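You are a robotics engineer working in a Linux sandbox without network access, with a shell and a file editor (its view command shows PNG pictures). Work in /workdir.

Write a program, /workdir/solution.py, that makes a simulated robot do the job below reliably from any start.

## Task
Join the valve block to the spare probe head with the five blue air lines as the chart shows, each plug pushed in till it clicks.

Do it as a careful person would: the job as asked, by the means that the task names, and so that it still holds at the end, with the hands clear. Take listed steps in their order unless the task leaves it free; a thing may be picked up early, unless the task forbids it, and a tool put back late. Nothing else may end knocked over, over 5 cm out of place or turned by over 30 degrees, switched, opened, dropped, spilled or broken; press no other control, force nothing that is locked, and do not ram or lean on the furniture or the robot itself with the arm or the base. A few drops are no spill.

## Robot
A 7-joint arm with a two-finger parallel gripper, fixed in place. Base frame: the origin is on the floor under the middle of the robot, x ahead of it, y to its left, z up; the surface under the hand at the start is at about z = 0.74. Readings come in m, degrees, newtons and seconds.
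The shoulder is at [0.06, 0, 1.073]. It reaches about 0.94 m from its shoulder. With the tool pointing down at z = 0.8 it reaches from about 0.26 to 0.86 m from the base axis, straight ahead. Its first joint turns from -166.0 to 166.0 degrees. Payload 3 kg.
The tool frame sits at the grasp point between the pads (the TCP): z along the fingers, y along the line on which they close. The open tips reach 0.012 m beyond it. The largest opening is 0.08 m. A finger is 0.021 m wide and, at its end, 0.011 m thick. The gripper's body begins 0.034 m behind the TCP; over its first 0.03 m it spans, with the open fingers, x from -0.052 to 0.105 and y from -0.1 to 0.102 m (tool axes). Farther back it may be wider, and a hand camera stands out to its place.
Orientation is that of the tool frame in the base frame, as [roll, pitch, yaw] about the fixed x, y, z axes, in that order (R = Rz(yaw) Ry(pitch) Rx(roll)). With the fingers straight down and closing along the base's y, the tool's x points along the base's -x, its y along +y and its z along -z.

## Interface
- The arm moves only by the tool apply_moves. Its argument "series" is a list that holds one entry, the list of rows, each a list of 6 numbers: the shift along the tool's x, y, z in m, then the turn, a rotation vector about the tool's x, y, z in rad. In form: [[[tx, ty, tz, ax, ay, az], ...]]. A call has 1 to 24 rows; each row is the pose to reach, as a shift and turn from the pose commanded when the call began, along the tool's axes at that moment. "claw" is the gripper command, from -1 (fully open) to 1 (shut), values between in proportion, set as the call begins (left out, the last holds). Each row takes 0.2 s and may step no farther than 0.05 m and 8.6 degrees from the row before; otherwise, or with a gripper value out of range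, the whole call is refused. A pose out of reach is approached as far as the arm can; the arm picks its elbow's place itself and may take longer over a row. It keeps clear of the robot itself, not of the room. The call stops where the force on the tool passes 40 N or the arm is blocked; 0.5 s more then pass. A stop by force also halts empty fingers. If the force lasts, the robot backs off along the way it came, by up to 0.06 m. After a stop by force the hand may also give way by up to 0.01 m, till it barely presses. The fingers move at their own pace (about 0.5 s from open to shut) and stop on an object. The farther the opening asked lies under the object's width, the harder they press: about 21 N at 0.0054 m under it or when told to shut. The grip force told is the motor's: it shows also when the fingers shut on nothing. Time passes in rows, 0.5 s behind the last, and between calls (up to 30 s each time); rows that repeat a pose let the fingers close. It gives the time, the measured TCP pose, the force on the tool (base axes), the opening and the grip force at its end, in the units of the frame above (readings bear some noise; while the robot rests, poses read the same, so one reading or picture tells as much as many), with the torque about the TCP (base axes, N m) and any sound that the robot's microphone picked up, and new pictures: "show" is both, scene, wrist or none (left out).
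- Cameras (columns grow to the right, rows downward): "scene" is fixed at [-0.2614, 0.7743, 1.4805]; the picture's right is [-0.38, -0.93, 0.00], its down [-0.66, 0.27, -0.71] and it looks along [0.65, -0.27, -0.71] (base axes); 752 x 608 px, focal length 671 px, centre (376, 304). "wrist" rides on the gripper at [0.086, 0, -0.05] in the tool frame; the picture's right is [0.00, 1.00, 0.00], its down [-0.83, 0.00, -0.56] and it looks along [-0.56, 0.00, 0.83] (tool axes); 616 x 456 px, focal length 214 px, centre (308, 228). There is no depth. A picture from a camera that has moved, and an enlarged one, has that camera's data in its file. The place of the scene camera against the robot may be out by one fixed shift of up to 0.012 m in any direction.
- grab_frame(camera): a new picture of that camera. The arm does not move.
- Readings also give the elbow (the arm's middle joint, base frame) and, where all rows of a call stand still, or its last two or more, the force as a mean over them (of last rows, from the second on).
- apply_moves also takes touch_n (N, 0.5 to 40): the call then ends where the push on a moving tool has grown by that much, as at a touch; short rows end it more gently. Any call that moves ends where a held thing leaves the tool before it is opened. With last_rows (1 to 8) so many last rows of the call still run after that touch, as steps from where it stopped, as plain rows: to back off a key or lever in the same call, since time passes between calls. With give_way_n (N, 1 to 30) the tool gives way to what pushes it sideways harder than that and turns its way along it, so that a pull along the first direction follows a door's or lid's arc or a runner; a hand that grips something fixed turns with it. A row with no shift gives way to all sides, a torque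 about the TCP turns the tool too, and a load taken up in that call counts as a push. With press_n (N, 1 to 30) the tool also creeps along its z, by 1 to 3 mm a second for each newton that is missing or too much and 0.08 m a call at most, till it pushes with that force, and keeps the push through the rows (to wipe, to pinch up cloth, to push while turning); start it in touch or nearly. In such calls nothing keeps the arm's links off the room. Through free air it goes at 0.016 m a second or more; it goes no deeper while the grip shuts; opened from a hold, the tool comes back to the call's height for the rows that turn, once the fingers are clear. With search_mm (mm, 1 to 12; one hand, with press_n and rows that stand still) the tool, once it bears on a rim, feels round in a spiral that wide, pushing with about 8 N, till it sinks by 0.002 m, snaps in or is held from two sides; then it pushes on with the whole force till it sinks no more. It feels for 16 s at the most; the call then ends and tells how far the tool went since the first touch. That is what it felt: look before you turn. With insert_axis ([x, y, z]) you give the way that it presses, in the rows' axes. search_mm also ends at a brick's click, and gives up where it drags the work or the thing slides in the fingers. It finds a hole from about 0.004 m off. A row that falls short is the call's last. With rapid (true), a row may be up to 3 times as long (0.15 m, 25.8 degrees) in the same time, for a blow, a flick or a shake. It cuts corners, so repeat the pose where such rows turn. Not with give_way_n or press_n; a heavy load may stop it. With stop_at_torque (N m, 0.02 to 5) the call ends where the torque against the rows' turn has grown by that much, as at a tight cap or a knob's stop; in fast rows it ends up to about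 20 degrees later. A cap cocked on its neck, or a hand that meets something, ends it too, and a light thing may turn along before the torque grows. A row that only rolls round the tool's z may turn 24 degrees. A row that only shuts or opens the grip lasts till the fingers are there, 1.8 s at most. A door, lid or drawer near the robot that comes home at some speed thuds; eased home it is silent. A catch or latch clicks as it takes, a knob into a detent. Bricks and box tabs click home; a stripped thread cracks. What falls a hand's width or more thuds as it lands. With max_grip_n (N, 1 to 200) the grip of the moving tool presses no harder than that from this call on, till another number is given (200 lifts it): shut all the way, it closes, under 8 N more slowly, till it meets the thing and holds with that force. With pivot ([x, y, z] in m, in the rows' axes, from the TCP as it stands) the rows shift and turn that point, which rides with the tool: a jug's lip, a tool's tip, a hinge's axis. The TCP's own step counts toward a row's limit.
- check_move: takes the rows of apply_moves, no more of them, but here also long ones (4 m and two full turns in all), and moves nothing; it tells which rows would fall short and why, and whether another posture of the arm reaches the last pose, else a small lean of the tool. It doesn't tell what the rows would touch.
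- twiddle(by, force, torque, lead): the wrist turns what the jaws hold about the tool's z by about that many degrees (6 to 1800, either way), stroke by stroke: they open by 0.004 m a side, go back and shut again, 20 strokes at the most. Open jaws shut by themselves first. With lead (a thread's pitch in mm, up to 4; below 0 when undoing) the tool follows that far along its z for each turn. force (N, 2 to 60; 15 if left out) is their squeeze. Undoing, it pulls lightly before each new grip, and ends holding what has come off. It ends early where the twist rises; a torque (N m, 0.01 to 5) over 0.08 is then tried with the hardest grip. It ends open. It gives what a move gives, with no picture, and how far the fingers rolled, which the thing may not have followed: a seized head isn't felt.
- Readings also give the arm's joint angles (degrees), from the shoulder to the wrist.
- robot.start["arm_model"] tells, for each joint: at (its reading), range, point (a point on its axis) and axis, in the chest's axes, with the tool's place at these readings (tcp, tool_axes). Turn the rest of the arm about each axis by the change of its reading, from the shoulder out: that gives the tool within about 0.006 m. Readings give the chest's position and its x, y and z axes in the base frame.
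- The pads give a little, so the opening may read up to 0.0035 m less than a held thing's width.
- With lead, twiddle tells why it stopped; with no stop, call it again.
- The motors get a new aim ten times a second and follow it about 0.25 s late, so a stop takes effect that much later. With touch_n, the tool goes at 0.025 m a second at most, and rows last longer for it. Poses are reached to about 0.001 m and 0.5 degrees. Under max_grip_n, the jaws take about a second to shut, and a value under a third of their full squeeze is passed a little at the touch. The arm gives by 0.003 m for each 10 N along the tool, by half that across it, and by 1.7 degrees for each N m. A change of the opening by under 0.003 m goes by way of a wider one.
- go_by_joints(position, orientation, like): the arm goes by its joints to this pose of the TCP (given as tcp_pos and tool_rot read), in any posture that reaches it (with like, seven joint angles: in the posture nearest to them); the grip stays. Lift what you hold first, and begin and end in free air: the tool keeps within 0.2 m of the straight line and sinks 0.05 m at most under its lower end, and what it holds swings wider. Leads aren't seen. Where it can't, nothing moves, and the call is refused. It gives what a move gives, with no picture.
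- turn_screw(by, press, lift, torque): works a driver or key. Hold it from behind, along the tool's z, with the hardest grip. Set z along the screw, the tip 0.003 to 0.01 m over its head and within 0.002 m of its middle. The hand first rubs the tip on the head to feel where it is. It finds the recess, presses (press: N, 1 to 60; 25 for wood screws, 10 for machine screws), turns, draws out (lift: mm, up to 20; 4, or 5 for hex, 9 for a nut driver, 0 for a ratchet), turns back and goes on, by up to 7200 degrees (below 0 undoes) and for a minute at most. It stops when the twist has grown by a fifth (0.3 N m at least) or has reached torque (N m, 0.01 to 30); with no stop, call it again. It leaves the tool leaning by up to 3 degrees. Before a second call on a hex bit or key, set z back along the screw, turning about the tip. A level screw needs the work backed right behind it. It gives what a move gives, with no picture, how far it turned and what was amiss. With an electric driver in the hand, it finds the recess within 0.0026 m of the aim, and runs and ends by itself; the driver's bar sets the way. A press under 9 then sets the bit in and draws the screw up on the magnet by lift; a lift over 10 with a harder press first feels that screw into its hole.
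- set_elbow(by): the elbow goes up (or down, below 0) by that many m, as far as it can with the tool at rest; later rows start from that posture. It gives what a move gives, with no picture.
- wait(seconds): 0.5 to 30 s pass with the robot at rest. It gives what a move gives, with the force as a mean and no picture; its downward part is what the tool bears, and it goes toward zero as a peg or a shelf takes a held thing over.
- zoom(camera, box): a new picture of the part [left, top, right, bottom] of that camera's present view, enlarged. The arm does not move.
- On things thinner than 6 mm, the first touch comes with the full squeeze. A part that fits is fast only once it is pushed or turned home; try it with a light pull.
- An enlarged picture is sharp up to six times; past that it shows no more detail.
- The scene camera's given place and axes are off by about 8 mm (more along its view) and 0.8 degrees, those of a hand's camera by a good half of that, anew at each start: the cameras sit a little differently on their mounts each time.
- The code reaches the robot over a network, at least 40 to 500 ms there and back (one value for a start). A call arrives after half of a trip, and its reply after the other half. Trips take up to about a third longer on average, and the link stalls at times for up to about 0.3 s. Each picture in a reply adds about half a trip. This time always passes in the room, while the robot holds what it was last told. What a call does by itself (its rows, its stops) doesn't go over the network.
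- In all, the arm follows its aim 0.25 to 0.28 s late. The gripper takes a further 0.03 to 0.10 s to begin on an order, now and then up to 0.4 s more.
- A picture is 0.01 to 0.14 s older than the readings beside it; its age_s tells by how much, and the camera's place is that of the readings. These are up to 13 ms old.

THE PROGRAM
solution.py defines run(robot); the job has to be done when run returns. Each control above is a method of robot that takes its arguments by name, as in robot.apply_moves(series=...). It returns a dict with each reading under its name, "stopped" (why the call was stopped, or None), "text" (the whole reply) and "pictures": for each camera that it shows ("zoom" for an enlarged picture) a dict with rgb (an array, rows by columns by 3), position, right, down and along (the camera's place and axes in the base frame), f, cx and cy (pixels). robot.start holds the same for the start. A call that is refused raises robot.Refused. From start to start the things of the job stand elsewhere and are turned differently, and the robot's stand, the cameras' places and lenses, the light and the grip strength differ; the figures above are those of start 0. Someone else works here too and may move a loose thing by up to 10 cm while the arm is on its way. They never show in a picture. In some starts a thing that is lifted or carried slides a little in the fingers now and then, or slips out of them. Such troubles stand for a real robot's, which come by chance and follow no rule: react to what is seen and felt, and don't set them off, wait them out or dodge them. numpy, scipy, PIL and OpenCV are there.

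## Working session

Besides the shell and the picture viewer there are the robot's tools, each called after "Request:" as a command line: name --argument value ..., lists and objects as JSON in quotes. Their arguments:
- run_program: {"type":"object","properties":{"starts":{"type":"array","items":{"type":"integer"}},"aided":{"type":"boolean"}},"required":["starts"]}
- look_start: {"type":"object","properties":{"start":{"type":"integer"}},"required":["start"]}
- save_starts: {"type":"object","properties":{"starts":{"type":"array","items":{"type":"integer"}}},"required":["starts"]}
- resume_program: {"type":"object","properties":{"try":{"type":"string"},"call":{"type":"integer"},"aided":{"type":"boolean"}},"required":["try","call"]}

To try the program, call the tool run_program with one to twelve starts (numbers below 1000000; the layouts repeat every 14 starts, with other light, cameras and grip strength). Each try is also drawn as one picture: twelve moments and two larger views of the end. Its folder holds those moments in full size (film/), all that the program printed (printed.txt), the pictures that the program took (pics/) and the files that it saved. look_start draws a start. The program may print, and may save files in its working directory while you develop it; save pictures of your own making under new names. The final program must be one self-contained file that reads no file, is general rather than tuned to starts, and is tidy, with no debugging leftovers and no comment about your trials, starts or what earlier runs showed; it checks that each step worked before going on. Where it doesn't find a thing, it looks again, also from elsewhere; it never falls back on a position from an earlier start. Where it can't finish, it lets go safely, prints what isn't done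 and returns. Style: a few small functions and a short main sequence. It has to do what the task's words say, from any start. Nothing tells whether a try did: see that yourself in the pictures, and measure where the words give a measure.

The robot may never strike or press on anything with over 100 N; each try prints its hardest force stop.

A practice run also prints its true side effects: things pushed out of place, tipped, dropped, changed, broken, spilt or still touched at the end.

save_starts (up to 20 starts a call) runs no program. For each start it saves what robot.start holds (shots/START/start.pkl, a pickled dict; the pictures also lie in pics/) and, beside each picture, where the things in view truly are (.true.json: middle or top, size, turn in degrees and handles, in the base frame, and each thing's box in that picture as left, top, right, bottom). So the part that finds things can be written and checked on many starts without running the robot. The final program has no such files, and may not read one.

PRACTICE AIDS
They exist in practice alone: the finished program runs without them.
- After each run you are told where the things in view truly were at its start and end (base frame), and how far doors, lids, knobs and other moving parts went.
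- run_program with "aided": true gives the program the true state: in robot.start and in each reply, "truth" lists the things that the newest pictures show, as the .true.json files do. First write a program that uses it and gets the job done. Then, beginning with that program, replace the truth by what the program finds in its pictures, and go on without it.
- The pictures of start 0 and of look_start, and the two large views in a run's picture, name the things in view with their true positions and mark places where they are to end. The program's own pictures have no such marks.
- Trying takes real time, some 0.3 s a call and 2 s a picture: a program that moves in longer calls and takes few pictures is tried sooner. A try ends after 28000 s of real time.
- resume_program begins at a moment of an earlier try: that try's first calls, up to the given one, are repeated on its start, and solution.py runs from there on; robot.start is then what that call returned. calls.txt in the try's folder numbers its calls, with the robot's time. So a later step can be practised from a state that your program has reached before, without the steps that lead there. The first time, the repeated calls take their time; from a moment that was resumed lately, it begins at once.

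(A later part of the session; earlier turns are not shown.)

```bash
cd /workdir && cat src/g_job.py; cat dev/hooks.py dev/lib.py dev/m.py dev/s.sh build.py
```

```text
# ---------------------------------------------------------------- handling a plug

def crossing(views, points):
    """Where the views' lines of sight to these points pass closest to each other."""
    across = [np.eye(3) - np.outer(ray, ray) for ray in (unit(p - view.place) for view, p in zip(views, points))]
    return np.linalg.solve(sum(across), sum(a @ p for a, p in zip(across, points)))


def approach(grasp):
    """The poses by which the hand comes down: high up, aside for a first look, and over the grasp for a second."""
    side = level(grasp[3] + 90)
    side *= np.sign(side @ (Survey.MIDDLE - 0.05 * Y - grasp[:3]))
    aside = shifted(grasp, 0.065 * side + (0.19 if grasp[1] > -0.04 else 0.11) * Z)
    aside[4] = min(aside[4], 30)
    return np.r_[aside[:2], 0.23, aside[3:]], aside, shifted(grasp, (aside[2] - grasp[2]) * Z), shifted(grasp, 0.05 * Z)


def close_look(arm, plug, grasp):
    """The plug measured from two sides; the hand ends above the grasp."""
    poses, views, seen = approach(grasp), [], []
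    for way in (poses[:2], poses[2:]):
        arm.go(*way, claw=claw_for(OPENING))
        views.append(arm.look(plug.point + 0.01 * plug.axis, 0.042))
        seen.append([found for found in spot_plugs(views[-1], plug.point, 0.018, 0.018) if found.axis @ plug.axis > 0.7])
        if not seen[-1]:
            raise Setback("the plug is not where it was seen")
    guess = Plug(crossing(views, [found[0].point for found in seen]), seen[1][0].axis)
    free = fit_plug(views, guess, np.array([0.005, 0.005, 0.005, 0.15, 0.15]))
    flat = fit_plug(views, seen[1][0], np.array([0.005, 0.005, 0.0003, 0.15, 0.02]))
    log("close", *[f[0] for f in seen], guess, free, flat)  # dev
    best = free if LYING_HEIGHT + 0.0015 < free.point[2] < 0.03 and free.score > flat.score else flat
    if best.score < 0.4:
        raise Setback("the plug is unclear from close by")
    return best


def pick_up(arm, plug, grasp):
    """Grips the plug, with the grasp moved to where the plug proves to be; returns it in the tool's axes."""
    true = close_look(arm, plug, grasp)
    grasp = grasp_of(true) if is_direct(plug, grasp) else above_bench(shifted(grasp, true.point - plug.point))
    arm.go(shifted(grasp, 0.021 * Z), step=0.015)
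    arm.creep(shifted(grasp, 0.017 * Z))
    arm.move(shifted(arm.aim, (grasp - arm.pose)[:3] - 0.001 * Z), step=0.0015, touch_n=4)
    if arm.pose[2] > grasp[2] + 0.0045:
        raise Setback("the fingers do not get down beside the plug")
    arm.open_to(0)
    if arm.gap < 0.0015:
        raise Setback("the fingers closed on nothing")
    axes = axes_of(arm.pose)
    return Plug((true.point - arm.pose[:3]) @ axes * [1, 0, 1], unit(true.axis @ axes * [1, 0, 1]))


def is_direct(plug, grasp):
    return np.allclose(grasp, grasp_of(plug))


def in_hand(arm, held):
    """The held plug, slid along its axis to where the hand's camera shows it now."""
    if not 0.008 < arm.gap < 0.0135:
        raise Setback("the plug does not sit between the pads")
    axes = axes_of(arm.pose)
    point, axis = arm.pose[:3] + axes @ held.point, axes @ held.axis
    view = arm.look(point + 0.008 * axis, 0.029)
    slides = np.arange(-0.012, 0.012, 0.00025)
    likeness = plug_likeness(view, point + slides[:, None] * axis, axis[None])[:, 0]
    slide = np.average(slides, weights=np.maximum(likeness - 0.5 * likeness.max(), 1e-9))
    seen = fit_plug([view], Plug(point + slide * axis, axis), np.array([0.004, 0.004, 0.004, 0.15, 0.15]))  # dev
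    log("held", describe(held), "slide", slide * 1000, likeness.max(), "seen", describe(Plug((seen.point - arm.pose[:3]) @ axes, seen.axis @ axes, seen.score)))  # dev
    if likeness.max() < 0.03 or not -0.004 < slide < 0.006:
        raise Setback("the plug has slid in the fingers")
    return Plug(held.point + slide * held.axis, held.axis)


def way_in(held, port, azimuth):
    """The poses by which the plug comes down over the port, and those by which the hand leaves."""
    hover = upright(held, port + 0.012 * Z, azimuth)
    seated = shifted(hover, -0.021 * Z)
    clear = shifted(seated, 0.035 * level(azimuth) + 0.018 * Z)
    away = pose_at(clear[:3] + 0.03 * level(azimuth) + 0.1 * Z, azimuth, -15)
    return [shifted(hover, 0.045 * Z), hover], [seated, clear, away]


def push_home(arm, held, spot, azimuth):
    """Pushes the plug down at this spot; returns whether it clicked."""
    level_with_rim = upright(held, spot, azimuth)
    for height in (0.006, 0.0035, 0.001):
        arm.creep(shifted(level_with_rim, height * Z))
    arm.sounds.clear()
    for _ in range(8):
        arm.nudge(-0.003 * Z)
        sunk = level_with_rim[2] - arm.pose[2] > 0.0022
        if arm.force[2] > (8 if arm.heard("snap") or not sunk else 20):
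            break
    off = (arm.pose - level_with_rim)[:3] * 1000  # dev
    log("push", round(off @ level(azimuth), 1), round(off @ level(azimuth + 90), 1), round(off[2], 1), round(arm.force[2], 1), arm.heard("snap"))  # dev
    return arm.heard("snap")


def insert(arm, held, port, azimuth):
    """Stands the held plug in the port, pushes it home and lets go; returns the pose in which it was let go."""
    arm.go(*way_in(held, port, azimuth)[0], step=0.02)
    held = in_hand(arm, held)
    for nearer, aside in TRIALS:
        log("trial", nearer * 1000, aside * 1000)  # dev
        if push_home(arm, held, port + nearer * level(azimuth) + aside * level(azimuth + 90), azimuth):
            break
        arm.go(np.r_[arm.aim[:2], upright(held, port + 0.008 * Z, azimuth)[2], arm.aim[3:]], step=0.004)
        if arm.gap < 0.008:
            raise Setback("the plug has slipped out of the fingers")
    else:
        shot(arm)  # dev
        raise Setback("the plug did not click")
    arm.nudge((arm.force[2] - 2) / 2200 * Z)
    arm.open_to(OPENING)
    leave = way_in(held, port, azimuth)[1]
    arm.move(leave[1], step=0.005, touch_n=5)
    arm.move(leave[2], step=0.015)


# ---------------------------------------------------------------- the job

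class Job:
    def __init__(self, arm, ports):
        self.arm, self.ports, self.filled = arm, ports, set()
        self.held = self.before = self.tail = self.clutter = self.anchor = None
        self.failed, self.setbacks = [], 0

    @property
    def boxes(self):
        return FIXTURE + [(self.ports[k] - [0.008, 0.008, 0], self.ports[k] + [0.008, 0.008, 0.04]) for k in self.filled]

    def survey(self, behind):
        """Looks over the mat, after each setback from another side, and if asked also behind the valve block."""
        def halves(y):
            return [self.arm.look(patch(np.array([x, y, 0]), X, Y, 0.15, 0.075, 0.075).reshape(-1, 3), 0.015) for x in (-0.15, 0.15)]

        aside = (0, 0.05, -0.05)[self.setbacks % 3]
        self.arm.move(viewpoint(np.array([aside, -0.045, 0.0]), 0.30, FRONT, 18), claw=-1)
        self.arm.raise_elbow()
        views = halves(-0.2)
        if behind:
            self.arm.move(viewpoint(np.array([aside, 0.085, 0.0]), 0.31, FRONT, 22))
        return Survey(views + halves(-0.02), self.boxes)

    def choose(self, mat, worths):
        """The plug that is best taken next and a grasp for it; one that lies badly is only moved."""
        boxes, choices = self.boxes + SURROUNDINGS, []
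        for plug, worth in worths:
            clutter = mat.clutter(plug, lifted=False)
            clutter = clutter[np.argsort(np.linalg.norm(clutter - plug.point, axis=1))[:900]]
            failed = [grasp for point, grasp in self.failed if np.linalg.norm(point - plug.point) < 0.008]
            for grasp, cost in [(grasp_of(plug), -3), *other_grasps(plug, mat.course(plug))]:
                room, gap = hand_room(grasp, boxes), room_among(clutter, grasp)
                if room > 0.005 and grasp[2] < plug.point[2] + 0.016:
                    merit = 50 * min(room, 0.02) + 1000 * min(gap, 0.0035) + 100 * min(gap, 0.01) - cost
                    repeats = sum(np.linalg.norm((grasp - old)[:3]) < 0.012 and abs(grasp[4] - old[4]) < 10 for old in failed)
                    choices.append((worth + merit - 2 * len(failed) - 2 * repeats, plug, grasp))
                    if cost < 0 and merit > 7 and not failed:
                        break
        for value, plug, grasp in sorted(choices, key=lambda choice: -choice[0])[:60]:
            if self.arm.reaches(*approach(grasp), grasp):
                log("choose", plug, "direct" if is_direct(plug, grasp) else grasp, value)  # dev
                return plug, grasp
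        raise Setback("no plug lies where it can be taken")

    def take(self, mat, worths, anchor=None):
        """Picks up the best of these plugs; returns whether it is held so that it can be pushed in."""
        plug, grasp = self.choose(mat, worths)
        self.course, self.clutter = mat.course(plug), mat.clutter(plug, lifted=True)
        self.anchor = self.course[:40][-1] if anchor is None else anchor
        self.failed.append((plug.point, grasp))
        self.held = pick_up(self.arm, plug, grasp)
        self.arm.go(shifted(self.arm.aim, 0.03 * Z), step=0.01)
        self.failed.pop()
        return is_direct(plug, grasp) and 0.009 < self.arm.gap < 0.0128

    def put_down(self):
        """Lays the held plug on a clear place, pointing away from the anchor."""
        arm, here = self.arm, self.arm.pose[:3]
        places = places_around(self.anchor, (-200, 20), 0, self.boxes + SURROUNDINGS)
        for self.tail in sorted(places, key=lambda place: -clearness(place, self.clutter, here))[:60]:
            pose = lying(self.held, self.tail)
            way = [shifted(pose, np.clip(here[2], 0.06, 0.17) * Z), shifted(pose, 0.012 * Z)]
            if arm.reaches(*way, *approach(grasp_of(self.tail)), grasp_of(self.tail)):
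                log("put", self.tail)  # dev
                arm.rise(way[0][2])
                arm.move(*way, step=0.02)
                arm.move(pose, step=0.002, touch_n=4)
                break
        self.let_go()

    def let_go(self):
        self.arm.open_to(OPENING)
        self.held = None
        self.arm.rise(0.2)

    def take_line(self, port):
        """Picks up a free line: first one that lies on the fixture or at the edge, then one that frees the most room."""
        def worth(plug):
            course, clutter = mat.course(plug), mat.clutter(plug, lifted=True)
            urgent = 9 * (max(course[:, 1].max(), plug.point[1]) > -0.005) + 3 * (plug.point[1] < -0.25)
            return plug.score + urgent + 150 * max(clearness(place, clutter, port - 0.18 * Y) for place in places[::2])

        mat = self.before = self.survey(behind=not self.filled or self.setbacks > 0)
        places = places_around(port, BEARINGS, SKEW, self.boxes)
        return self.take(mat, [(plug, worth(plug)) for plug in mat.plugs if len(mat.course(plug)) > 4])

    def plug_valve(self, valve):
        """Lets the held line hang, lays its far end ready on the mat and pushes its near end into the valve."""
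        arm, port = self.arm, self.ports[valve]
        middle = np.clip(self.course.mean(0), [-0.1, -0.18, 0], [0.1, 0.06, 0])
        arm.go(pose_at(middle + 0.25 * Z, arm.aim[3], 45), pose_at([0, -0.15, 0.385], arm.aim[3], 45), step=0.025)
        places = places_around(port, BEARINGS, SKEW, self.boxes)
        for self.tail in sorted(places, key=lambda place: -clearness(place, self.clutter, port - 0.18 * Y))[:60]:
            out = azimuth_of(self.tail.axis) - SKEW
            hang = pose_at(self.tail.point * [1, 1, 0] + 0.081 * level(out - 48) + 0.385 * Z, out - 70, 45)
            lay = [shifted(hang, -0.075 * Z), pose_at(hang[:3] + 0.12 * level(out + 146) - 0.165 * Z, out - 50, 40),
                   pose_at(port * [1, 1, 0] + 0.05 * level(out - 30) + 0.16 * Z, out - 30, 10)]
            down, leave = way_in(self.held, port, out - 30)
            if (room_among(self.clutter, leave[0]) > 0.002 and hand_room(leave[0], FIXTURE[2:]) > 0.01
                    and arm.reaches(hang, *lay, *down, *leave, *approach(grasp_of(self.tail)), grasp_of(self.tail))):
                break
        else:
            raise Setback("no place for the far end is in reach")
        log("lay", self.tail, clearness(self.tail, self.clutter, self.tail.point))  # dev
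        arm.go(hang, step=0.02)
        arm.note(arm.robot.wait(seconds=2), arm.aim)
        arm.go(*lay, step=0.02)
        self.anchor = port
        insert(arm, self.held, port, out - 30)
        self.held = None
        self.filled.add(valve)

    def take_tail(self, port):
        """Picks up the plug at the far end of the line that stands in this port."""
        def signs(plug):
            expected = np.linalg.norm(plug.point - self.tail.point) < 0.04 and plug.axis @ self.tail.axis > 0.5
            new = all(np.linalg.norm(plug.point - old.point) > 0.012 or plug.axis @ old.axis < 0.8 for old in self.before.plugs)
            log("signs", plug, expected, new, mat.leads_to(plug, port), len(mat.course(plug)))  # dev
            return int(expected) + new + mat.leads_to(plug, port) + 0.1 * plug.score

        mat = self.survey(behind=False)
        best = max((plug for plug in mat.plugs if np.linalg.norm(plug.point - port) < HOSE), key=signs, default=None)
        if best is None or signs(best) < 2:
            raise Setback("the line's far end is not in view")
        self.tail = best
        return self.take(mat, [(best, 0)], port)

    def plug_probe(self, valve, probe):
        """Pushes the held end of the valve's line into the probe."""
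        arm, port = self.arm, self.ports[probe]
        between = (port + self.ports[valve]) / 2 * X - 0.1 * Y + 0.2 * Z
        for azimuth in FRONT + np.array([-15, -30, 0, -45, 15]):
            ready = [pose_at(between, azimuth, 25), upright(self.held, port + 0.06 * Z + 0.05 * level(azimuth), azimuth)]
            if arm.reaches(*ready, *sum(way_in(self.held, port, azimuth), [])):
                break
        arm.go(*ready, step=0.025)
        insert(arm, self.held, port, azimuth)
        self.held = None
        self.filled.add(probe)

    def advance(self, valve, probe):
        """Does the next step toward joining these two ports."""
        if valve not in self.filled and self.take_line(self.ports[valve]):
            self.plug_valve(valve)
        elif valve in self.filled and self.take_tail(self.ports[valve]):
            self.plug_probe(valve, probe)
        else:
            self.put_down()

    def recover(self):
        """Gets the hand empty and clear after a setback."""
        if self.held is not None and self.arm.gap > 0.0015:
            if self.arm.aim[4] < -30:
                self.arm.move(shifted(self.arm.aim, 0.05 * Z + 0.05 * level(self.arm.aim[3])), step=0.01)
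            self.put_down()
        else:
            self.let_go()

    def join(self, valve, probe):
        """Joins two ports with a line; returns whether that was done."""
        self.setbacks = 0
        for _ in range(9):
            try:
                self.advance(valve, probe)
            except Setback as why:
                print(f"Line {PORT_NAMES[valve]}-{PORT_NAMES[probe]}: {why}.")
                log("SETBACK", str(why))  # dev
                shot(self.arm)  # dev
                self.setbacks += 1
                self.recover()
            if probe in self.filled:
                return True
        return False


def run(robot):
    arm = Arm(robot)
    job = Job(arm, find_bench(arm))
    chart = read_chart(arm)
    for valve in (4, 3, 2, 1, 0):
        if not job.join(valve, chart[valve]):
            break
    arm.move(pose_at([0, -0.13, 0.3], FRONT, -5)); shot(arm, "done"); arm.look(PORTS, 0.08)  # dev
    arm.move(pose_at([0, -0.13, 0.3], FRONT, 0))
    print("Filled:", "".join(PORT_NAMES[k] for k in sorted(job.filled)))


import pickle as _pickle, sys as _sys, time as _time
_REC = []
_T0 = _time.time()
np.set_printoptions(suppress=True, linewidth=200)
_LOG = open('log.txt','w',buffering=1) if 'robot_link' in ' '.join(_sys.argv) or __name__=='<run_path>' else _sys.stdout
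def _p(*a): print(*a, file=_LOG)
def log(*a):
    _p(*[np.round(x, 4) if isinstance(x, (np.ndarray, float)) else
            f"Plug({np.round(x.point*1000,1)},az{azimuth_of(x.axis):.0f},ax{np.round(x.axis,2)},s{x.score:.2f})" if isinstance(x, Plug) else x for x in a])
def _who(skip=('log_reply','note','run_rows','nudge','open_to','move','go','record','look','_who','<listcomp>','<lambda>','shot')):
    f = _sys._getframe(1)
    while f.f_code.co_name in skip: f = f.f_back
    return f.f_code.co_name
def log_reply(arm, miss):
    r = arm.reply
    extra = [l[:170] for l in r['text'].splitlines() if not l.startswith(('time','tcp_pos','tool_rot','wrist_force','mean force','moment','finger_','joint','elbow','chest','truth','stops so far'))]
    extra = [l.replace('the force on the tool changed by as much as was asked','touch').split('; the commanded')[0] for l in extra]
    _p(f"  [{r['time']:.0f} {_who()}]", np.round(arm.pose[:3]*1000, 1), np.round(arm.pose[3:]).astype(int), 'miss', np.round(np.linalg.norm(miss[:3])*1000, 1), np.round(np.abs(miss[3:]).max(), 1),
          'F', np.round(arm.force, 1), 'gap', round(r['finger_gap']*1000, 1), 'q', np.round(r['joint angles']).astype(int).tolist(), 'el', round(r['elbow'][2], 2), *extra)
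def _truth(arm, reply):
    t = reply.get('truth') or []
    if isinstance(t, dict): t = t.get('things', [])
    return [((np.array(x['centre']) - arm.origin) @ arm.frame, x.get('yaw', 0) - azimuth_of(arm.frame[:, 0]), x.get('tilt')) for x in t if x.get('name') == 'air line plug']
def record(arm, view, reply, label=None):
    _REC.append(dict(label=label or _who(), jpg=cv2.imencode('.jpg', view.rgb, [cv2.IMWRITE_JPEG_QUALITY, 97, cv2.IMWRITE_JPEG_SAMPLING_FACTOR, cv2.IMWRITE_JPEG_SAMPLING_FACTOR_444])[1], cam=(view.place, view.axes, view.focal, view.centre), pose=arm.pose,
                     truth=_truth(arm, reply), time=arm.reply['time'], gap=arm.reply['finger_gap'], frame=(arm.origin, arm.frame, arm.mount)))
    _p(f"  <pic {len(_REC)-1} {_REC[-1]['label']}>")
def shot(arm, label='scene'):
    c = arm.view_of(arm.robot.start['pictures']['scene'], np.zeros(6)) if 'scene' in arm.robot.start.get('pictures', {}) else arm.scene
    px = c.project(np.array(list(product([-0.22, 0.22], [-0.26, 0.12], [0, 0.18]))))
    lo, hi = np.clip(px.min(0), 0, [752, 608]), np.clip(px.max(0), 0, [752, 608])
    r = arm.robot.zoom(camera='scene', box=[int(v) for v in np.r_[lo, hi]])
    record(arm, arm.view_of(r['pictures']['zoom'], np.zeros(6)), r, label)
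_run = run
def run(robot):
    try: _run(robot)
    finally:
        _pickle.dump(_REC, open('rec.pkl', 'wb')); print('real time', round(_time.time() - _T0))
def describe(p):
    pt, ax = p.point, p.axis
    return f"(along {(pt[0]+pt[2])*707:.1f} up {(pt[0]-pt[2])*707:.1f} y {pt[1]*1000:.1f} pitch {np.degrees(np.arctan2(ax[0],ax[2]))-45:.1f} s {p.score:.2f})"
import glob,pickle,sys,time
exec(''.join(open(p).read() for p in sorted(glob.glob('/workdir/src/*.py')))+'\nrun=globals().get("run")\n'+open('/workdir/dev/hooks.py').read())
def rundir(name):
    return sorted(glob.glob('/workdir/runs/*'))[-1] if name=='last' else sorted(glob.glob(f'/workdir/runs/{name}*'))[0]
def load(name): return pickle.load(open(rundir(name)+'/rec.pkl','rb'))
def rgb_of(e): return cv2.imdecode(e['jpg'],1)
def view(e): return View(rgb_of(e),*e['cam'])
def montage(ims,nc,path='/workdir/v/a.png',W=1500):
    w=W//nc; h=int(w*ims[0].shape[0]/ims[0].shape[1])
    ims=[cv2.resize(np.ascontiguousarray(i[...,::-1]),(w,h),interpolation=cv2.INTER_AREA) for i in ims]
    while len(ims)%nc: ims.append(ims[0]*0)
    cv2.imwrite(path,np.vstack([np.hstack(ims[k:k+nc]) for k in range(0,len(ims),nc)]))
def tag(im,s):
    im=np.ascontiguousarray(im); cv2.putText(im,s,(5,28),0,0.9,(255,0,0),2); return im
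"""m.py RUN NCOLS [labels or indices or a-b]"""
exec(open('/workdir/dev/lib.py').read())
R=load(sys.argv[1]); sel=sys.argv[3].split(',') if len(sys.argv)>3 else None
def want(i,e):
    if sel is None: return True
    for s in sel:
        if s==str(i) or s==e['label']: return True
        if '-' in s and int(s.split('-')[0])<=i<=int(s.split('-')[1]): return True
ims=[tag(rgb_of(e),f"{i} {e['label']}") for i,e in enumerate(R) if want(i,e)]
montage(ims,int(sys.argv[2])); print(len(R),len(ims))
#!/bin/bash
# brief log
grep -v "^  <pic\|^  \[\|^signs\|^survey" runs/$1*/log.txt | sed 's/,ax\[[^]]*\]//g; s/  */ /g; s/Plug//g' | cut -c1-${2:-200}
import sys,glob
parts=sorted(glob.glob('src/*.py'))
mode=sys.argv[1] if len(sys.argv)>1 else 'dev'
text=''.join(open(p).read() for p in parts)
if mode=='final':
    text=''.join(l for l in text.splitlines(True) if not l.rstrip().endswith('# dev')).rstrip()+'\n'
else:
    if mode!='dev': text+='\n\n'+open(mode).read()
    text+=open('dev/hooks.py').read()
compile(text,'solution.py','exec')
open('solution.py','w').write(text); print(len(text.splitlines()),'lines')
```

```bash
cd /workdir && ls runs | tail -20; dev/s.sh 013_start2 170 | grep -v "^trial\|^push\|^held" | tail -50
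```

```text
008_start0
008_start11
008_start3
008_start6
009_start10
010_start0
010_start10
010_start2
010_start3
011_start0
012_start0
013_start1
013_start11
013_start12
013_start13
013_start2
013_start3
013_start4
013_start5
013_start7
close ([-143. -182. 6.3],az180,s1.00) ([-144. -180. 6.3],az170,s0.98) ([-144.7 -179.7 12.1],az170,s1.00) ([-143.1 -181.1 5.6],az175,s0.88) ([-143.1 -181.1 5.7],az175,s0.8
lay ([ 41.1 -197.9 6.3],az-125,s1.00) 0.018
choose ([ 42. -189. 6.3],az-120,s0.62) direct 7.5715
close ([ 41. -188. 6.3],az-130,s1.00) ([ 41. -189. 6.3],az-130,s0.99) ([ 41.3 -188.4 5.2],az-130,s1.00) ([ 42.1 -187.7 5.1],az-127,s0.81) ([ 42.1 -187.7 5.3],az-127,s0.84
choose ([ 131. -101. 6.3],az0,s0.99) [ 0.1355 -0.101 0.0156 180. 30. 0. ] 8.8143
close ([ 132. -101. 6.3],az0,s1.00) ([ 130. -101. 6.3],az0,s1.00) ([ 131.5 -100.8 4.8],az0,s1.00) ([ 131. -100.7 5.9],az2,s0.79) ([ 130.9 -100.7 6.1],az2,s0.79)
put ([ 126.1 -146.5 6.3],az-16,s1.00)
choose ([ 127. -147. 6.3],az-20,s0.99) direct 11.6812
close ([ 128. -147. 6.3],az-20,s0.95) ([ 128. -147. 6.3],az-20,s0.95) ([ 128. -147. 6.3],az-20,s1.00) ([ 126.6 -146.5 6.1],az-17,s0.91) ([ 126.6 -146.5 6.1],az-17,s0.89)
lay ([ -6.3 -179.9 6.3],az-125,s1.00) 0.018
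choose ([ -2. -184. 6.3],az-130,s0.89) direct 8.5
close ([ -1. -184. 6.3],az-130,s1.00) ([ -1. -184. 6.3],az-130,s0.99) ([ -1. -184. 6.3],az-130,s1.00) ([ -1. -183.2 5.7],az-132,s0.87) ([ -1.1 -183.3 6. ],az-132,s0.85)
choose ([ 133. -246. 6.3],az0,s0.99) [ 0.105 -0.246 0.012 0. 0. 0. ] 8.5647
close ([ 132. -246. 6.3],az0,s0.75) ([ 133. -246. 6.3],az0,s0.99) ([ 132. -246.2 5.3],az0,s1.00) ([ 132.3 -246.5 6.2],az1,s0.85) ([ 132.5 -246.4 6.4],az1,s0.80)
put ([ 113.3 -204. 6.3],az12,s1.00)
choose ([ 113. -205. 6.3],az0,s0.96) [ 0.0851 -0.2067 0.012 10. 0. 0. ] 8.5363
close ([ 114. -203. 6.3],az10,s0.64) ([ 114. -205. 6.3],az0,s0.96) ([ 112.6 -205. 2.9],az0,s1.00) ([ 113.2 -204.2 4.8],az5,s0.76) ([ 114.2 -204.1 6.2],az6,s0.68)
put ([ 91.5 -164.9 6.3],az16,s1.00)
choose ([ 113. -203. 6.3],az0,s0.99) direct 9.0649
close ([ 113. -201. 6.3],az10,s0.63) ([ 113. -201. 6.3],az10,s0.99) ([ 113. -201. 6.3],az10,s1.00) ([ 113.8 -202.2 6.9],az7,s0.80) ([ 113.8 -202.2 6.9],az7,s0.80)
lay ([ -54.3 -179.9 6.3],az-125,s1.00) 0.018
choose ([ -52. -184. 6.3],az-130,s0.83) direct 8.5
close ([ -51. -184. 6.3],az-130,s0.97) ([ -51. -184. 6.3],az-130,s1.00) ([ -51. -184. 6.3],az-130,s1.00) ([ -50.9 -183.2 6.3],az-131,s0.82) ([ -50.9 -183.2 6.3],az-131,s0
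choose ([-185. 8. 6.3],az-170,s0.73) [ -0.1963 0.005 0.0171 -150. 0. -12. ] 4.0419
close ([-183. 8. 6.3],az-170,s1.00) ([-183. 8. 6.3],az-170,s1.00) ([-183. 8. 6.3],az-170,s1.00) ([-182.8 7.8 6. ],az-166,s0.85) ([-182.9 7.8 6. ],az-166,s0.87)
SETBACK the fingers do not get down beside the plug
choose ([-185. 8. 6.3],az-170,s0.87) [ -0.1963 0.005 0.0171 -150. 0. -12. ] 4.1557
close ([-183. 8. 6.3],az-170,s1.00) ([-183. 8. 6.3],az-170,s1.00) ([-183. 8. 6.3],az-170,s1.00) ([-182.8 7.5 6. ],az-166,s0.76) ([-182.9 7.5 6.1],az-166,s0.79)
SETBACK the fingers do not get down beside the plug
choose ([-185. 7. 6.3],az-170,s0.69) [ -0.1963 0.004 0.0171 -150. 0. -12. ] 0.1387
close ([-183. 8. 6.3],az-170,s1.00) ([-183. 8. 6.3],az-170,s1.00) ([-183. 8. 6.3],az-170,s1.00) ([-182.8 7.7 5.7],az-166,s0.79) ([-182.9 7.7 5.7],az-166,s0.79)
SETBACK the fingers do not get down beside the plug
choose ([-184. 7. 6.3],az-170,s0.63) [ -0.1953 0.004 0.0171 -150. 0. -12. ] -3.9837
close ([-183. 8. 6.3],az-170,s1.00) ([-184. 7. 6.3],az-170,s1.00) ([-182.7 8.2 4.8],az-170,s1.00) ([-182.8 7.6 5.9],az-166,s0.80) ([-182.7 7.7 5.8],az-167,s0.78)
SETBACK the fingers do not get down beside the plug
choose ([-185. 8. 6.3],az-170,s0.84) [ -0.1963 0.005 0.0171 -150. 0. -12. ] -7.8767
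close ([-183. 8. 6.3],az-170,s1.00) ([-183. 8. 6.3],az-170,s1.00) ([-183. 8. 6.3],az-170,s1.00) ([-182.8 7.6 5.9],az-166,s0.73) ([-182.8 7.6 6. ],az-166,s0.79)
SETBACK the fingers do not get down beside the plug
choose ([-184. 7. 6.3],az-170,s0.61) [ -0.1953 0.004 0.0171 -150. 0. -12. ] -12.0038
close ([-183. 8. 6.3],az-170,s1.00) ([-183. 8. 6.3],az-170,s1.00) ([-183. 8. 6.3],az-170,s1.00) ([-182.6 7.9 5.6],az-166,s0.68) ([-182.6 7.9 5.6],az-166,s0.68)
SETBACK the fingers do not get down beside the plug
choose ([-184. 7. 6.3],az-170,s0.62) [ -0.1953 0.004 0.0171 -150. 0. -12. ] -15.9888
close ([-184. 8. 6.3],az-170,s1.00) ([-184. 7. 6.3],az-170,s1.00) ([-184. 7.4 6.5],az-170,s1.00) ([-182.8 7.7 5.9],az-166,s0.63) ([-182.8 7.7 5.9],az-166,s0.68)
SETBACK the fingers do not get down beside the plug
choose ([-185. 8. 6.3],az-170,s0.81) [ -0.1963 0.005 0.0171 -150. 0. -12. ] -20.002
close ([-183. 8. 6.3],az-170,s1.00) ([-183. 8. 6.3],az-170,s1.00) ([-183. 8. 6.3],az-170,s1.00) ([-183.2 7.4 6.4],az-166,s0.81) ([-183.2 7.4 6.4],az-166,s0.81)
SETBACK the fingers do not get down beside the plug
choose ([-184. 8. 6.3],az-170,s0.92) [ -0.1953 0.005 0.0171 -150. 0. -12. ] -23.2539
close ([-184. 8. 6.3],az-170,s1.00) ([-183. 8. 6.3],az-170,s1.00) ([-184.3 7.2 8. ],az-170,s1.00) ([-183.2 7.6 6. ],az-166,s0.81) ([-183.2 7.6 6.1],az-166,s0.81)
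SETBACK the fingers do not get down beside the plug
```

```bash
cd /workdir && dev/s.sh 013_start11 200 | head -70; nproc; free -g | head -2
```

```text
calibrate 39 0.38 [ -1. -2.2 -2.3 1.1 -7.2 8. 0.8 -2. -0.5 791.4 0.8 -2.1 -0.4 779.1]
digits [2 4 1 5 3] [0.98 0.99 0.99 0.99 1. ] [0.8 0.59 0.72 0.71 0.81]
choose ([ -39. -131. 6.3],az-50,s0.85) [ -0.0577 -0.113 0.0197 -56. -20. -12. ] 15.2785
close ([ -45. -130. 6.3],az-50,s0.67) ([ -43. -127. 6.3],az-50,s0.60) ([ -39.7 -131.1 12.2],az-50,s1.00) ([ -40. -130.2 10.8],az-52,s0.80) ([ -41. -130. 9.6],az-51,s0.73)
put ([ -99.8 -180.5 6.3],az-80,s1.00)
choose ([ -97. -173. 6.3],az-90,s0.72) [ -0.097 -0.1825 0.0156 -90. 30. 0. ] 16.6274
close ([ -97. -172. 6.3],az-90,s0.85) ([ -97. -174. 6.3],az-90,s0.94) ([ -97.3 -172.2 4.3],az-90,s1.00) ([ -97.2 -173.2 6.6],az-89,s0.88) ([ -97.2 -173.2 6.5],az-89,s0.85)
put ([-121.5 -192.9 6.3],az-92,s1.00)
choose ([-121. -192. 6.3],az-90,s0.74) [ -0.121 -0.204 0.012 -90. 0. 0. ] 16.5581
close ([-121. -194. 6.3],az-90,s0.99) ([-122. -193. 6.3],az-90,s1.00) ([-121.7 -193.1 5.7],az-90,s1.00) ([-122.2 -192.8 6.1],az-90,s0.90) ([-122.2 -192.8 6.1],az-90,s0.87)
put ([ -52.7 -197.5 6.3],az-68,s1.00)
choose ([ -53. -196. 6.3],az-80,s0.74) direct 20.0621
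close ([ -54. -195. 6.3],az-80,s0.74) ([ -51. -195. 6.3],az-70,s0.93) ([ -51. -196.3 14.9],az-70,s1.00) ([ -52.1 -195.7 6.8],az-74,s0.82) ([ -52.2 -195.7 6.7],az-74,s0.82)
SETBACK a move fell short (out of reach)
put ([-101.9 -191. 6.3],az-92,s1.00)
choose ([-102. -191. 6.3],az-90,s0.72) [ -0.1043 -0.1649 0.0149 -74. -20. 0. ] 15.759
close ([-102. -192. 6.3],az-90,s0.87) ([-102. -192. 6.3],az-90,s0.96) ([-102. -192. 6.3],az-90,s1.00) ([-102.5 -192.4 6.3],az-90,s0.78) ([-102.5 -192.4 6.3],az-90,s0.77)
put ([ -37.6 -197.9 6.3],az-64,s1.00)
choose ([ -40. -199. 6.3],az-70,s0.77) direct 16.5153
close ([ -39. -201. 6.3],az-70,s0.71) ([ -40. -199. 6.3],az-70,s0.99) ([ -40. -199.7 4. ],az-70,s1.00) ([ -40.1 -200.2 7.1],az-70,s0.84) ([ -40.1 -200.1 7. ],az-70,s0.87)
SETBACK a move fell short (out of reach)
put ([ -98.4 -190.7 6.3],az-92,s1.00)
choose ([-102. -194. 6.3],az-100,s0.79) direct 20.093
close ([-102. -195. 6.3],az-100,s0.77) ([-102. -196. 6.3],az-100,s0.87) ([-101.8 -195.8 7.7],az-100,s1.00) ([-100.8 -195.2 6.3],az-92,s0.91) ([-100.8 -195.2 6.3],az-93,s0.88)
put ([ -91.9 -192.4 6.3],az-100,s1.00)
choose ([ -90. -192. 6.3],az-100,s0.72) direct 20.0411
close ([ -90. -191. 6.3],az-100,s0.83) ([ -90. -194. 6.3],az-100,s0.92) ([ -89.5 -193.5 10.3],az-100,s1.00) ([ -90.4 -192.7 9. ],az-99,s0.79) ([ -90.4 -192.7 9. ],az-99,s0.79)
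SETBACK a move fell short (out of reach)
put ([ -69.3 -184.9 6.3],az-96,s1.00)
choose ([ -76. -185. 6.3],az-100,s0.73) direct 16.7912
close ([ -73. -186. 6.3],az-90,s0.78) ([ -74. -184. 6.3],az-100,s0.98) ([ -74.1 -183.8 0.9],az-100,s1.00) ([ -74.3 -185.3 7.3],az-97,s0.85) ([ -74.3 -185.3 7.2],az-97,s0.85)
put ([ -65.8 -187.8 6.3],az-92,s1.00)
2
               total        used        free      shared  buff/cache   available
Mem:               3           0           3           0           0           3
```

```bash
cd /workdir && grep -n "SETBACK the fingers" runs/013_start2/log.txt | head -2; awk 'NR>=1' runs/013_start2/log.txt | grep -n -B14 -m1 "SETBACK the fingers" | cut -c1-260; grep -n -B8 -m1 "SETBACK a move" runs/013_start11/log.txt | cut -c1-330
```

```text
34:SETBACK the fingers do not get down beside the plug
55:SETBACK the fingers do not get down beside the plug
20-  <pic 8 halves>
21-  [24 survey] [  0.2  43.3 219.1] [-90  12   0] miss 1.6 0.4 F [-0.4 -0.   0.5] gap 79.8 q [54, 36, 26, 86, -9, 72, 36] el 1.29
22-  <pic 9 halves>
23-  <pic 10 halves>
24-survey Plug([ 131.  -101.     6.3],az0,ax[1. 0. 0.],s1.00) Plug([ 133.  -246.     6.3],az0,ax[1. 0. 0.],s0.98) Plug([ 173.  -205.     6.3],az-10,ax[ 0.98 -0.17  0.  ],s0.97) Plug([ 107.  -166.     6.3],az0,ax[1. 0. 0.],s0.91) Plug([-214.  -159.     6.3],az1
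25-choose Plug([-184.     7.     6.3],az-170,ax[-0.98 -0.17  0.  ],s0.64) [  -0.1953    0.004     0.0171 -150.        0.      -12.    ] 15.0458
26-  [40 close_look] [-163.6  -51.5  206.3] [-150    0  -12] miss 1.4 0.2 F [0.6 0.4 0.8] gap 22.2 q [79, 28, 14, 102, -16, 40, 118] el 1.31
27-  <pic 11 close_look>
28-  [42 close_look] [-195.1    4.4   65. ] [-150    0  -12] miss 2.2 0.2 F [-0.4 -0.7 -0.3] gap 22.2 q [91, 51, 0, 84, -5, 34, 110] el 1.21
29-  <pic 12 close_look>
30-close Plug([-183.     8.     6.3],az-170,ax[-0.98 -0.17  0.  ],s1.00) Plug([-183.     8.     6.3],az-170,ax[-0.98 -0.17  0.  ],s1.00) Plug([-183.     8.     6.3],az-170,ax[-0.98 -0.17  0.  ],s1.00) Plug([-182.7    7.8    5.8],az-166,ax[-0.97 -0.25 -0.01],s0
31-  [44 pick_up] [-194.2    3.8   36.8] [-150    0  -12] miss 1.7 0.3 F [-0.1 -2.2  0.8] gap 22.2 q [94, 55, -4, 83, -1, 31, 108] el 1.19
32-  [46 creep] [-194.5    4.7   35.9] [-150   -1  -12] miss 1.3 0.6 F [-1.3 -4.2  2.1] gap 22.2 q [94, 55, -4, 83, -1, 31, 108] el 1.19
33-  [47 pick_up] [-194.2    5.1   35.3] [-150   -1  -12] miss 19.6 1.0 F [-1.3 -2.8  1.3] gap 22.2 q [94, 55, -5, 83, -1, 31, 108] el 1.19 stopped in row 2: touch
34:SETBACK the fingers do not get down beside the plug
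104-  <pic 30 close_look>
105-close Plug([ -54.  -195.     6.3],az-80,ax[ 0.17 -0.98  0.  ],s0.74) Plug([ -51.  -195.     6.3],az-70,ax[ 0.34 -0.94  0.  ],s0.93) Plug([ -51.  -196.3   14.9],az-70,ax[ 0.34 -0.94  0.  ],s1.00) Plug([ -52.1 -195.7    6.8],az-74,ax[ 0.27 -0.96  0.02],s0.82) Plug([ -52.2 -195.7    6.7],az-74,ax[ 0.27 -0.96  0.02],s0.82)
106-  [183 pick_up] [ -54.9 -190.4   35.3] [-75  46   0] miss 5.2 0.2 F [ 0.1 -0.4 -1.5] gap 22.3 q [86, 54, -11, 81, 20, 91, 8] el 1.19
107-  [185 creep] [ -52.  -195.4   33.4] [-75  46   0] miss 3.6 0.2 F [-0.  -0.3 -0.1] gap 22.3 q [87, 54, -11, 83, 20, 90, 8] el 1.2
108-  [189 pick_up] [ -52.2 -194.8   16.6] [-75  46   0] miss 2.9 0.1 F [ 0.6 -0.1  0.8] gap 22.3 q [86, 56, -10, 82, 20, 89, 8] el 1.18 stopped in row 14: touch
109-  [191 pick_up] [ -52.2 -194.    17.3] [-75  46   0] miss 1.0 0.0 F [-0.2  0.7  2.3] gap 10.7 q [86, 56, -10, 82, 20, 89, 8] el 1.18
110-  [192 take] [ -52.2 -195.    46.1] [-75  46   0] miss 0.6 0.1 F [ 0.7 -0.4 -1.3] gap 10.7 q [86, 52, -10, 83, 20, 91, 8] el 1.2
111-  [195 plug_valve] [ -79.1 -102.6  178.7] [-75  46   0] miss 226.0 0.5 F [0.4 0.6 0.4] gap 10.7 q [76, 72, -3, 26, 16, 126, 18] el 1.09 out of reach, approached as far as the arm can: row 8 (row 8: the arm is stretched; short by 0.019 m and 0.0 degrees)
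112:SETBACK a move fell short (out of reach)
```

View /workdir/v/lay.png

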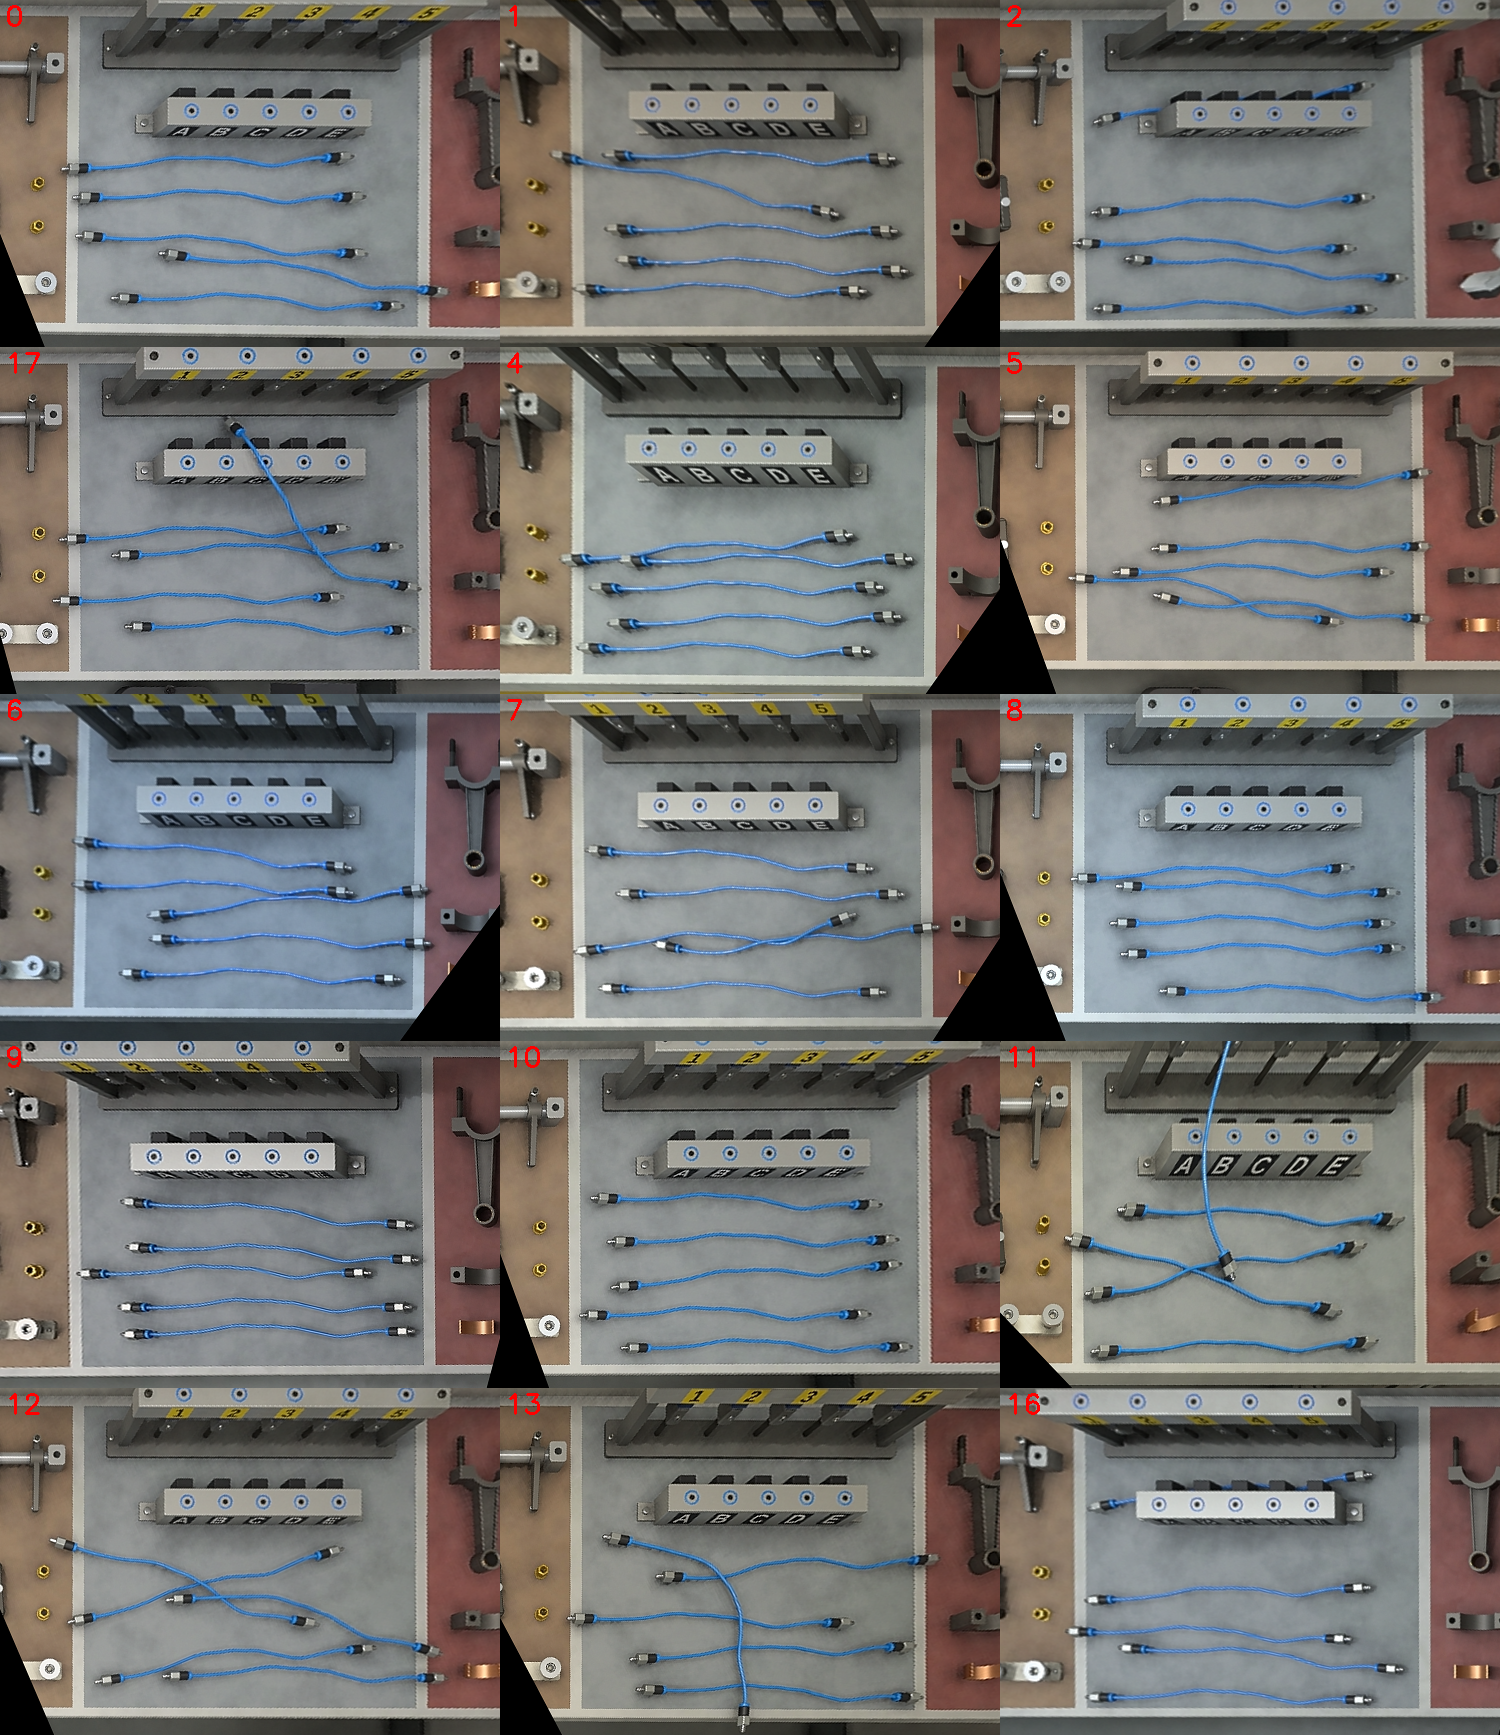

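```bash
cd /workdir && python dev/m.py 013_start2 2 9,11,12,13; sed -n 34,40p runs/013_start2/log.txt | cut -c1-200
```

```text
160 4
SETBACK the fingers do not get down beside the plug
  <pic 13 scene>
  [49 let_go] [-194.4    5.1   35.4] [-150   -1  -12] miss 0.2 0.2 F [-1.3 -4.5  0.6] gap 22.2 q [94, 55, -4, 83, -1, 31, 108] el 1.19
  [52 rise] [-192.     8.1  199.8] [-150    0  -12] miss 3.6 1.0 F [ 0.8  0.6 -0.1] gap 22.2 q [93, 39, -4, 85, -1, 45, 106] el 1.27
  [54 survey] [ 51.4 -66.2 212.4] [-90  17   0] miss 3.3 1.0 F [-0.6  0.6  0. ] gap 79.7 q [64, 16, 11, 115, 7, 65, 26] el 1.36
  [55 raise_elbow] [ 51.3 -66.1 212.4] [-90  17   0] miss 3.0 0.9 F [ 0.1 -0.6  0. ] gap 79.7 q [64, 16, 11, 114, 7, 65, 26] el 1.36 out of reach, approached as far as the arm can: row 1
  <pic 14 halves>
```

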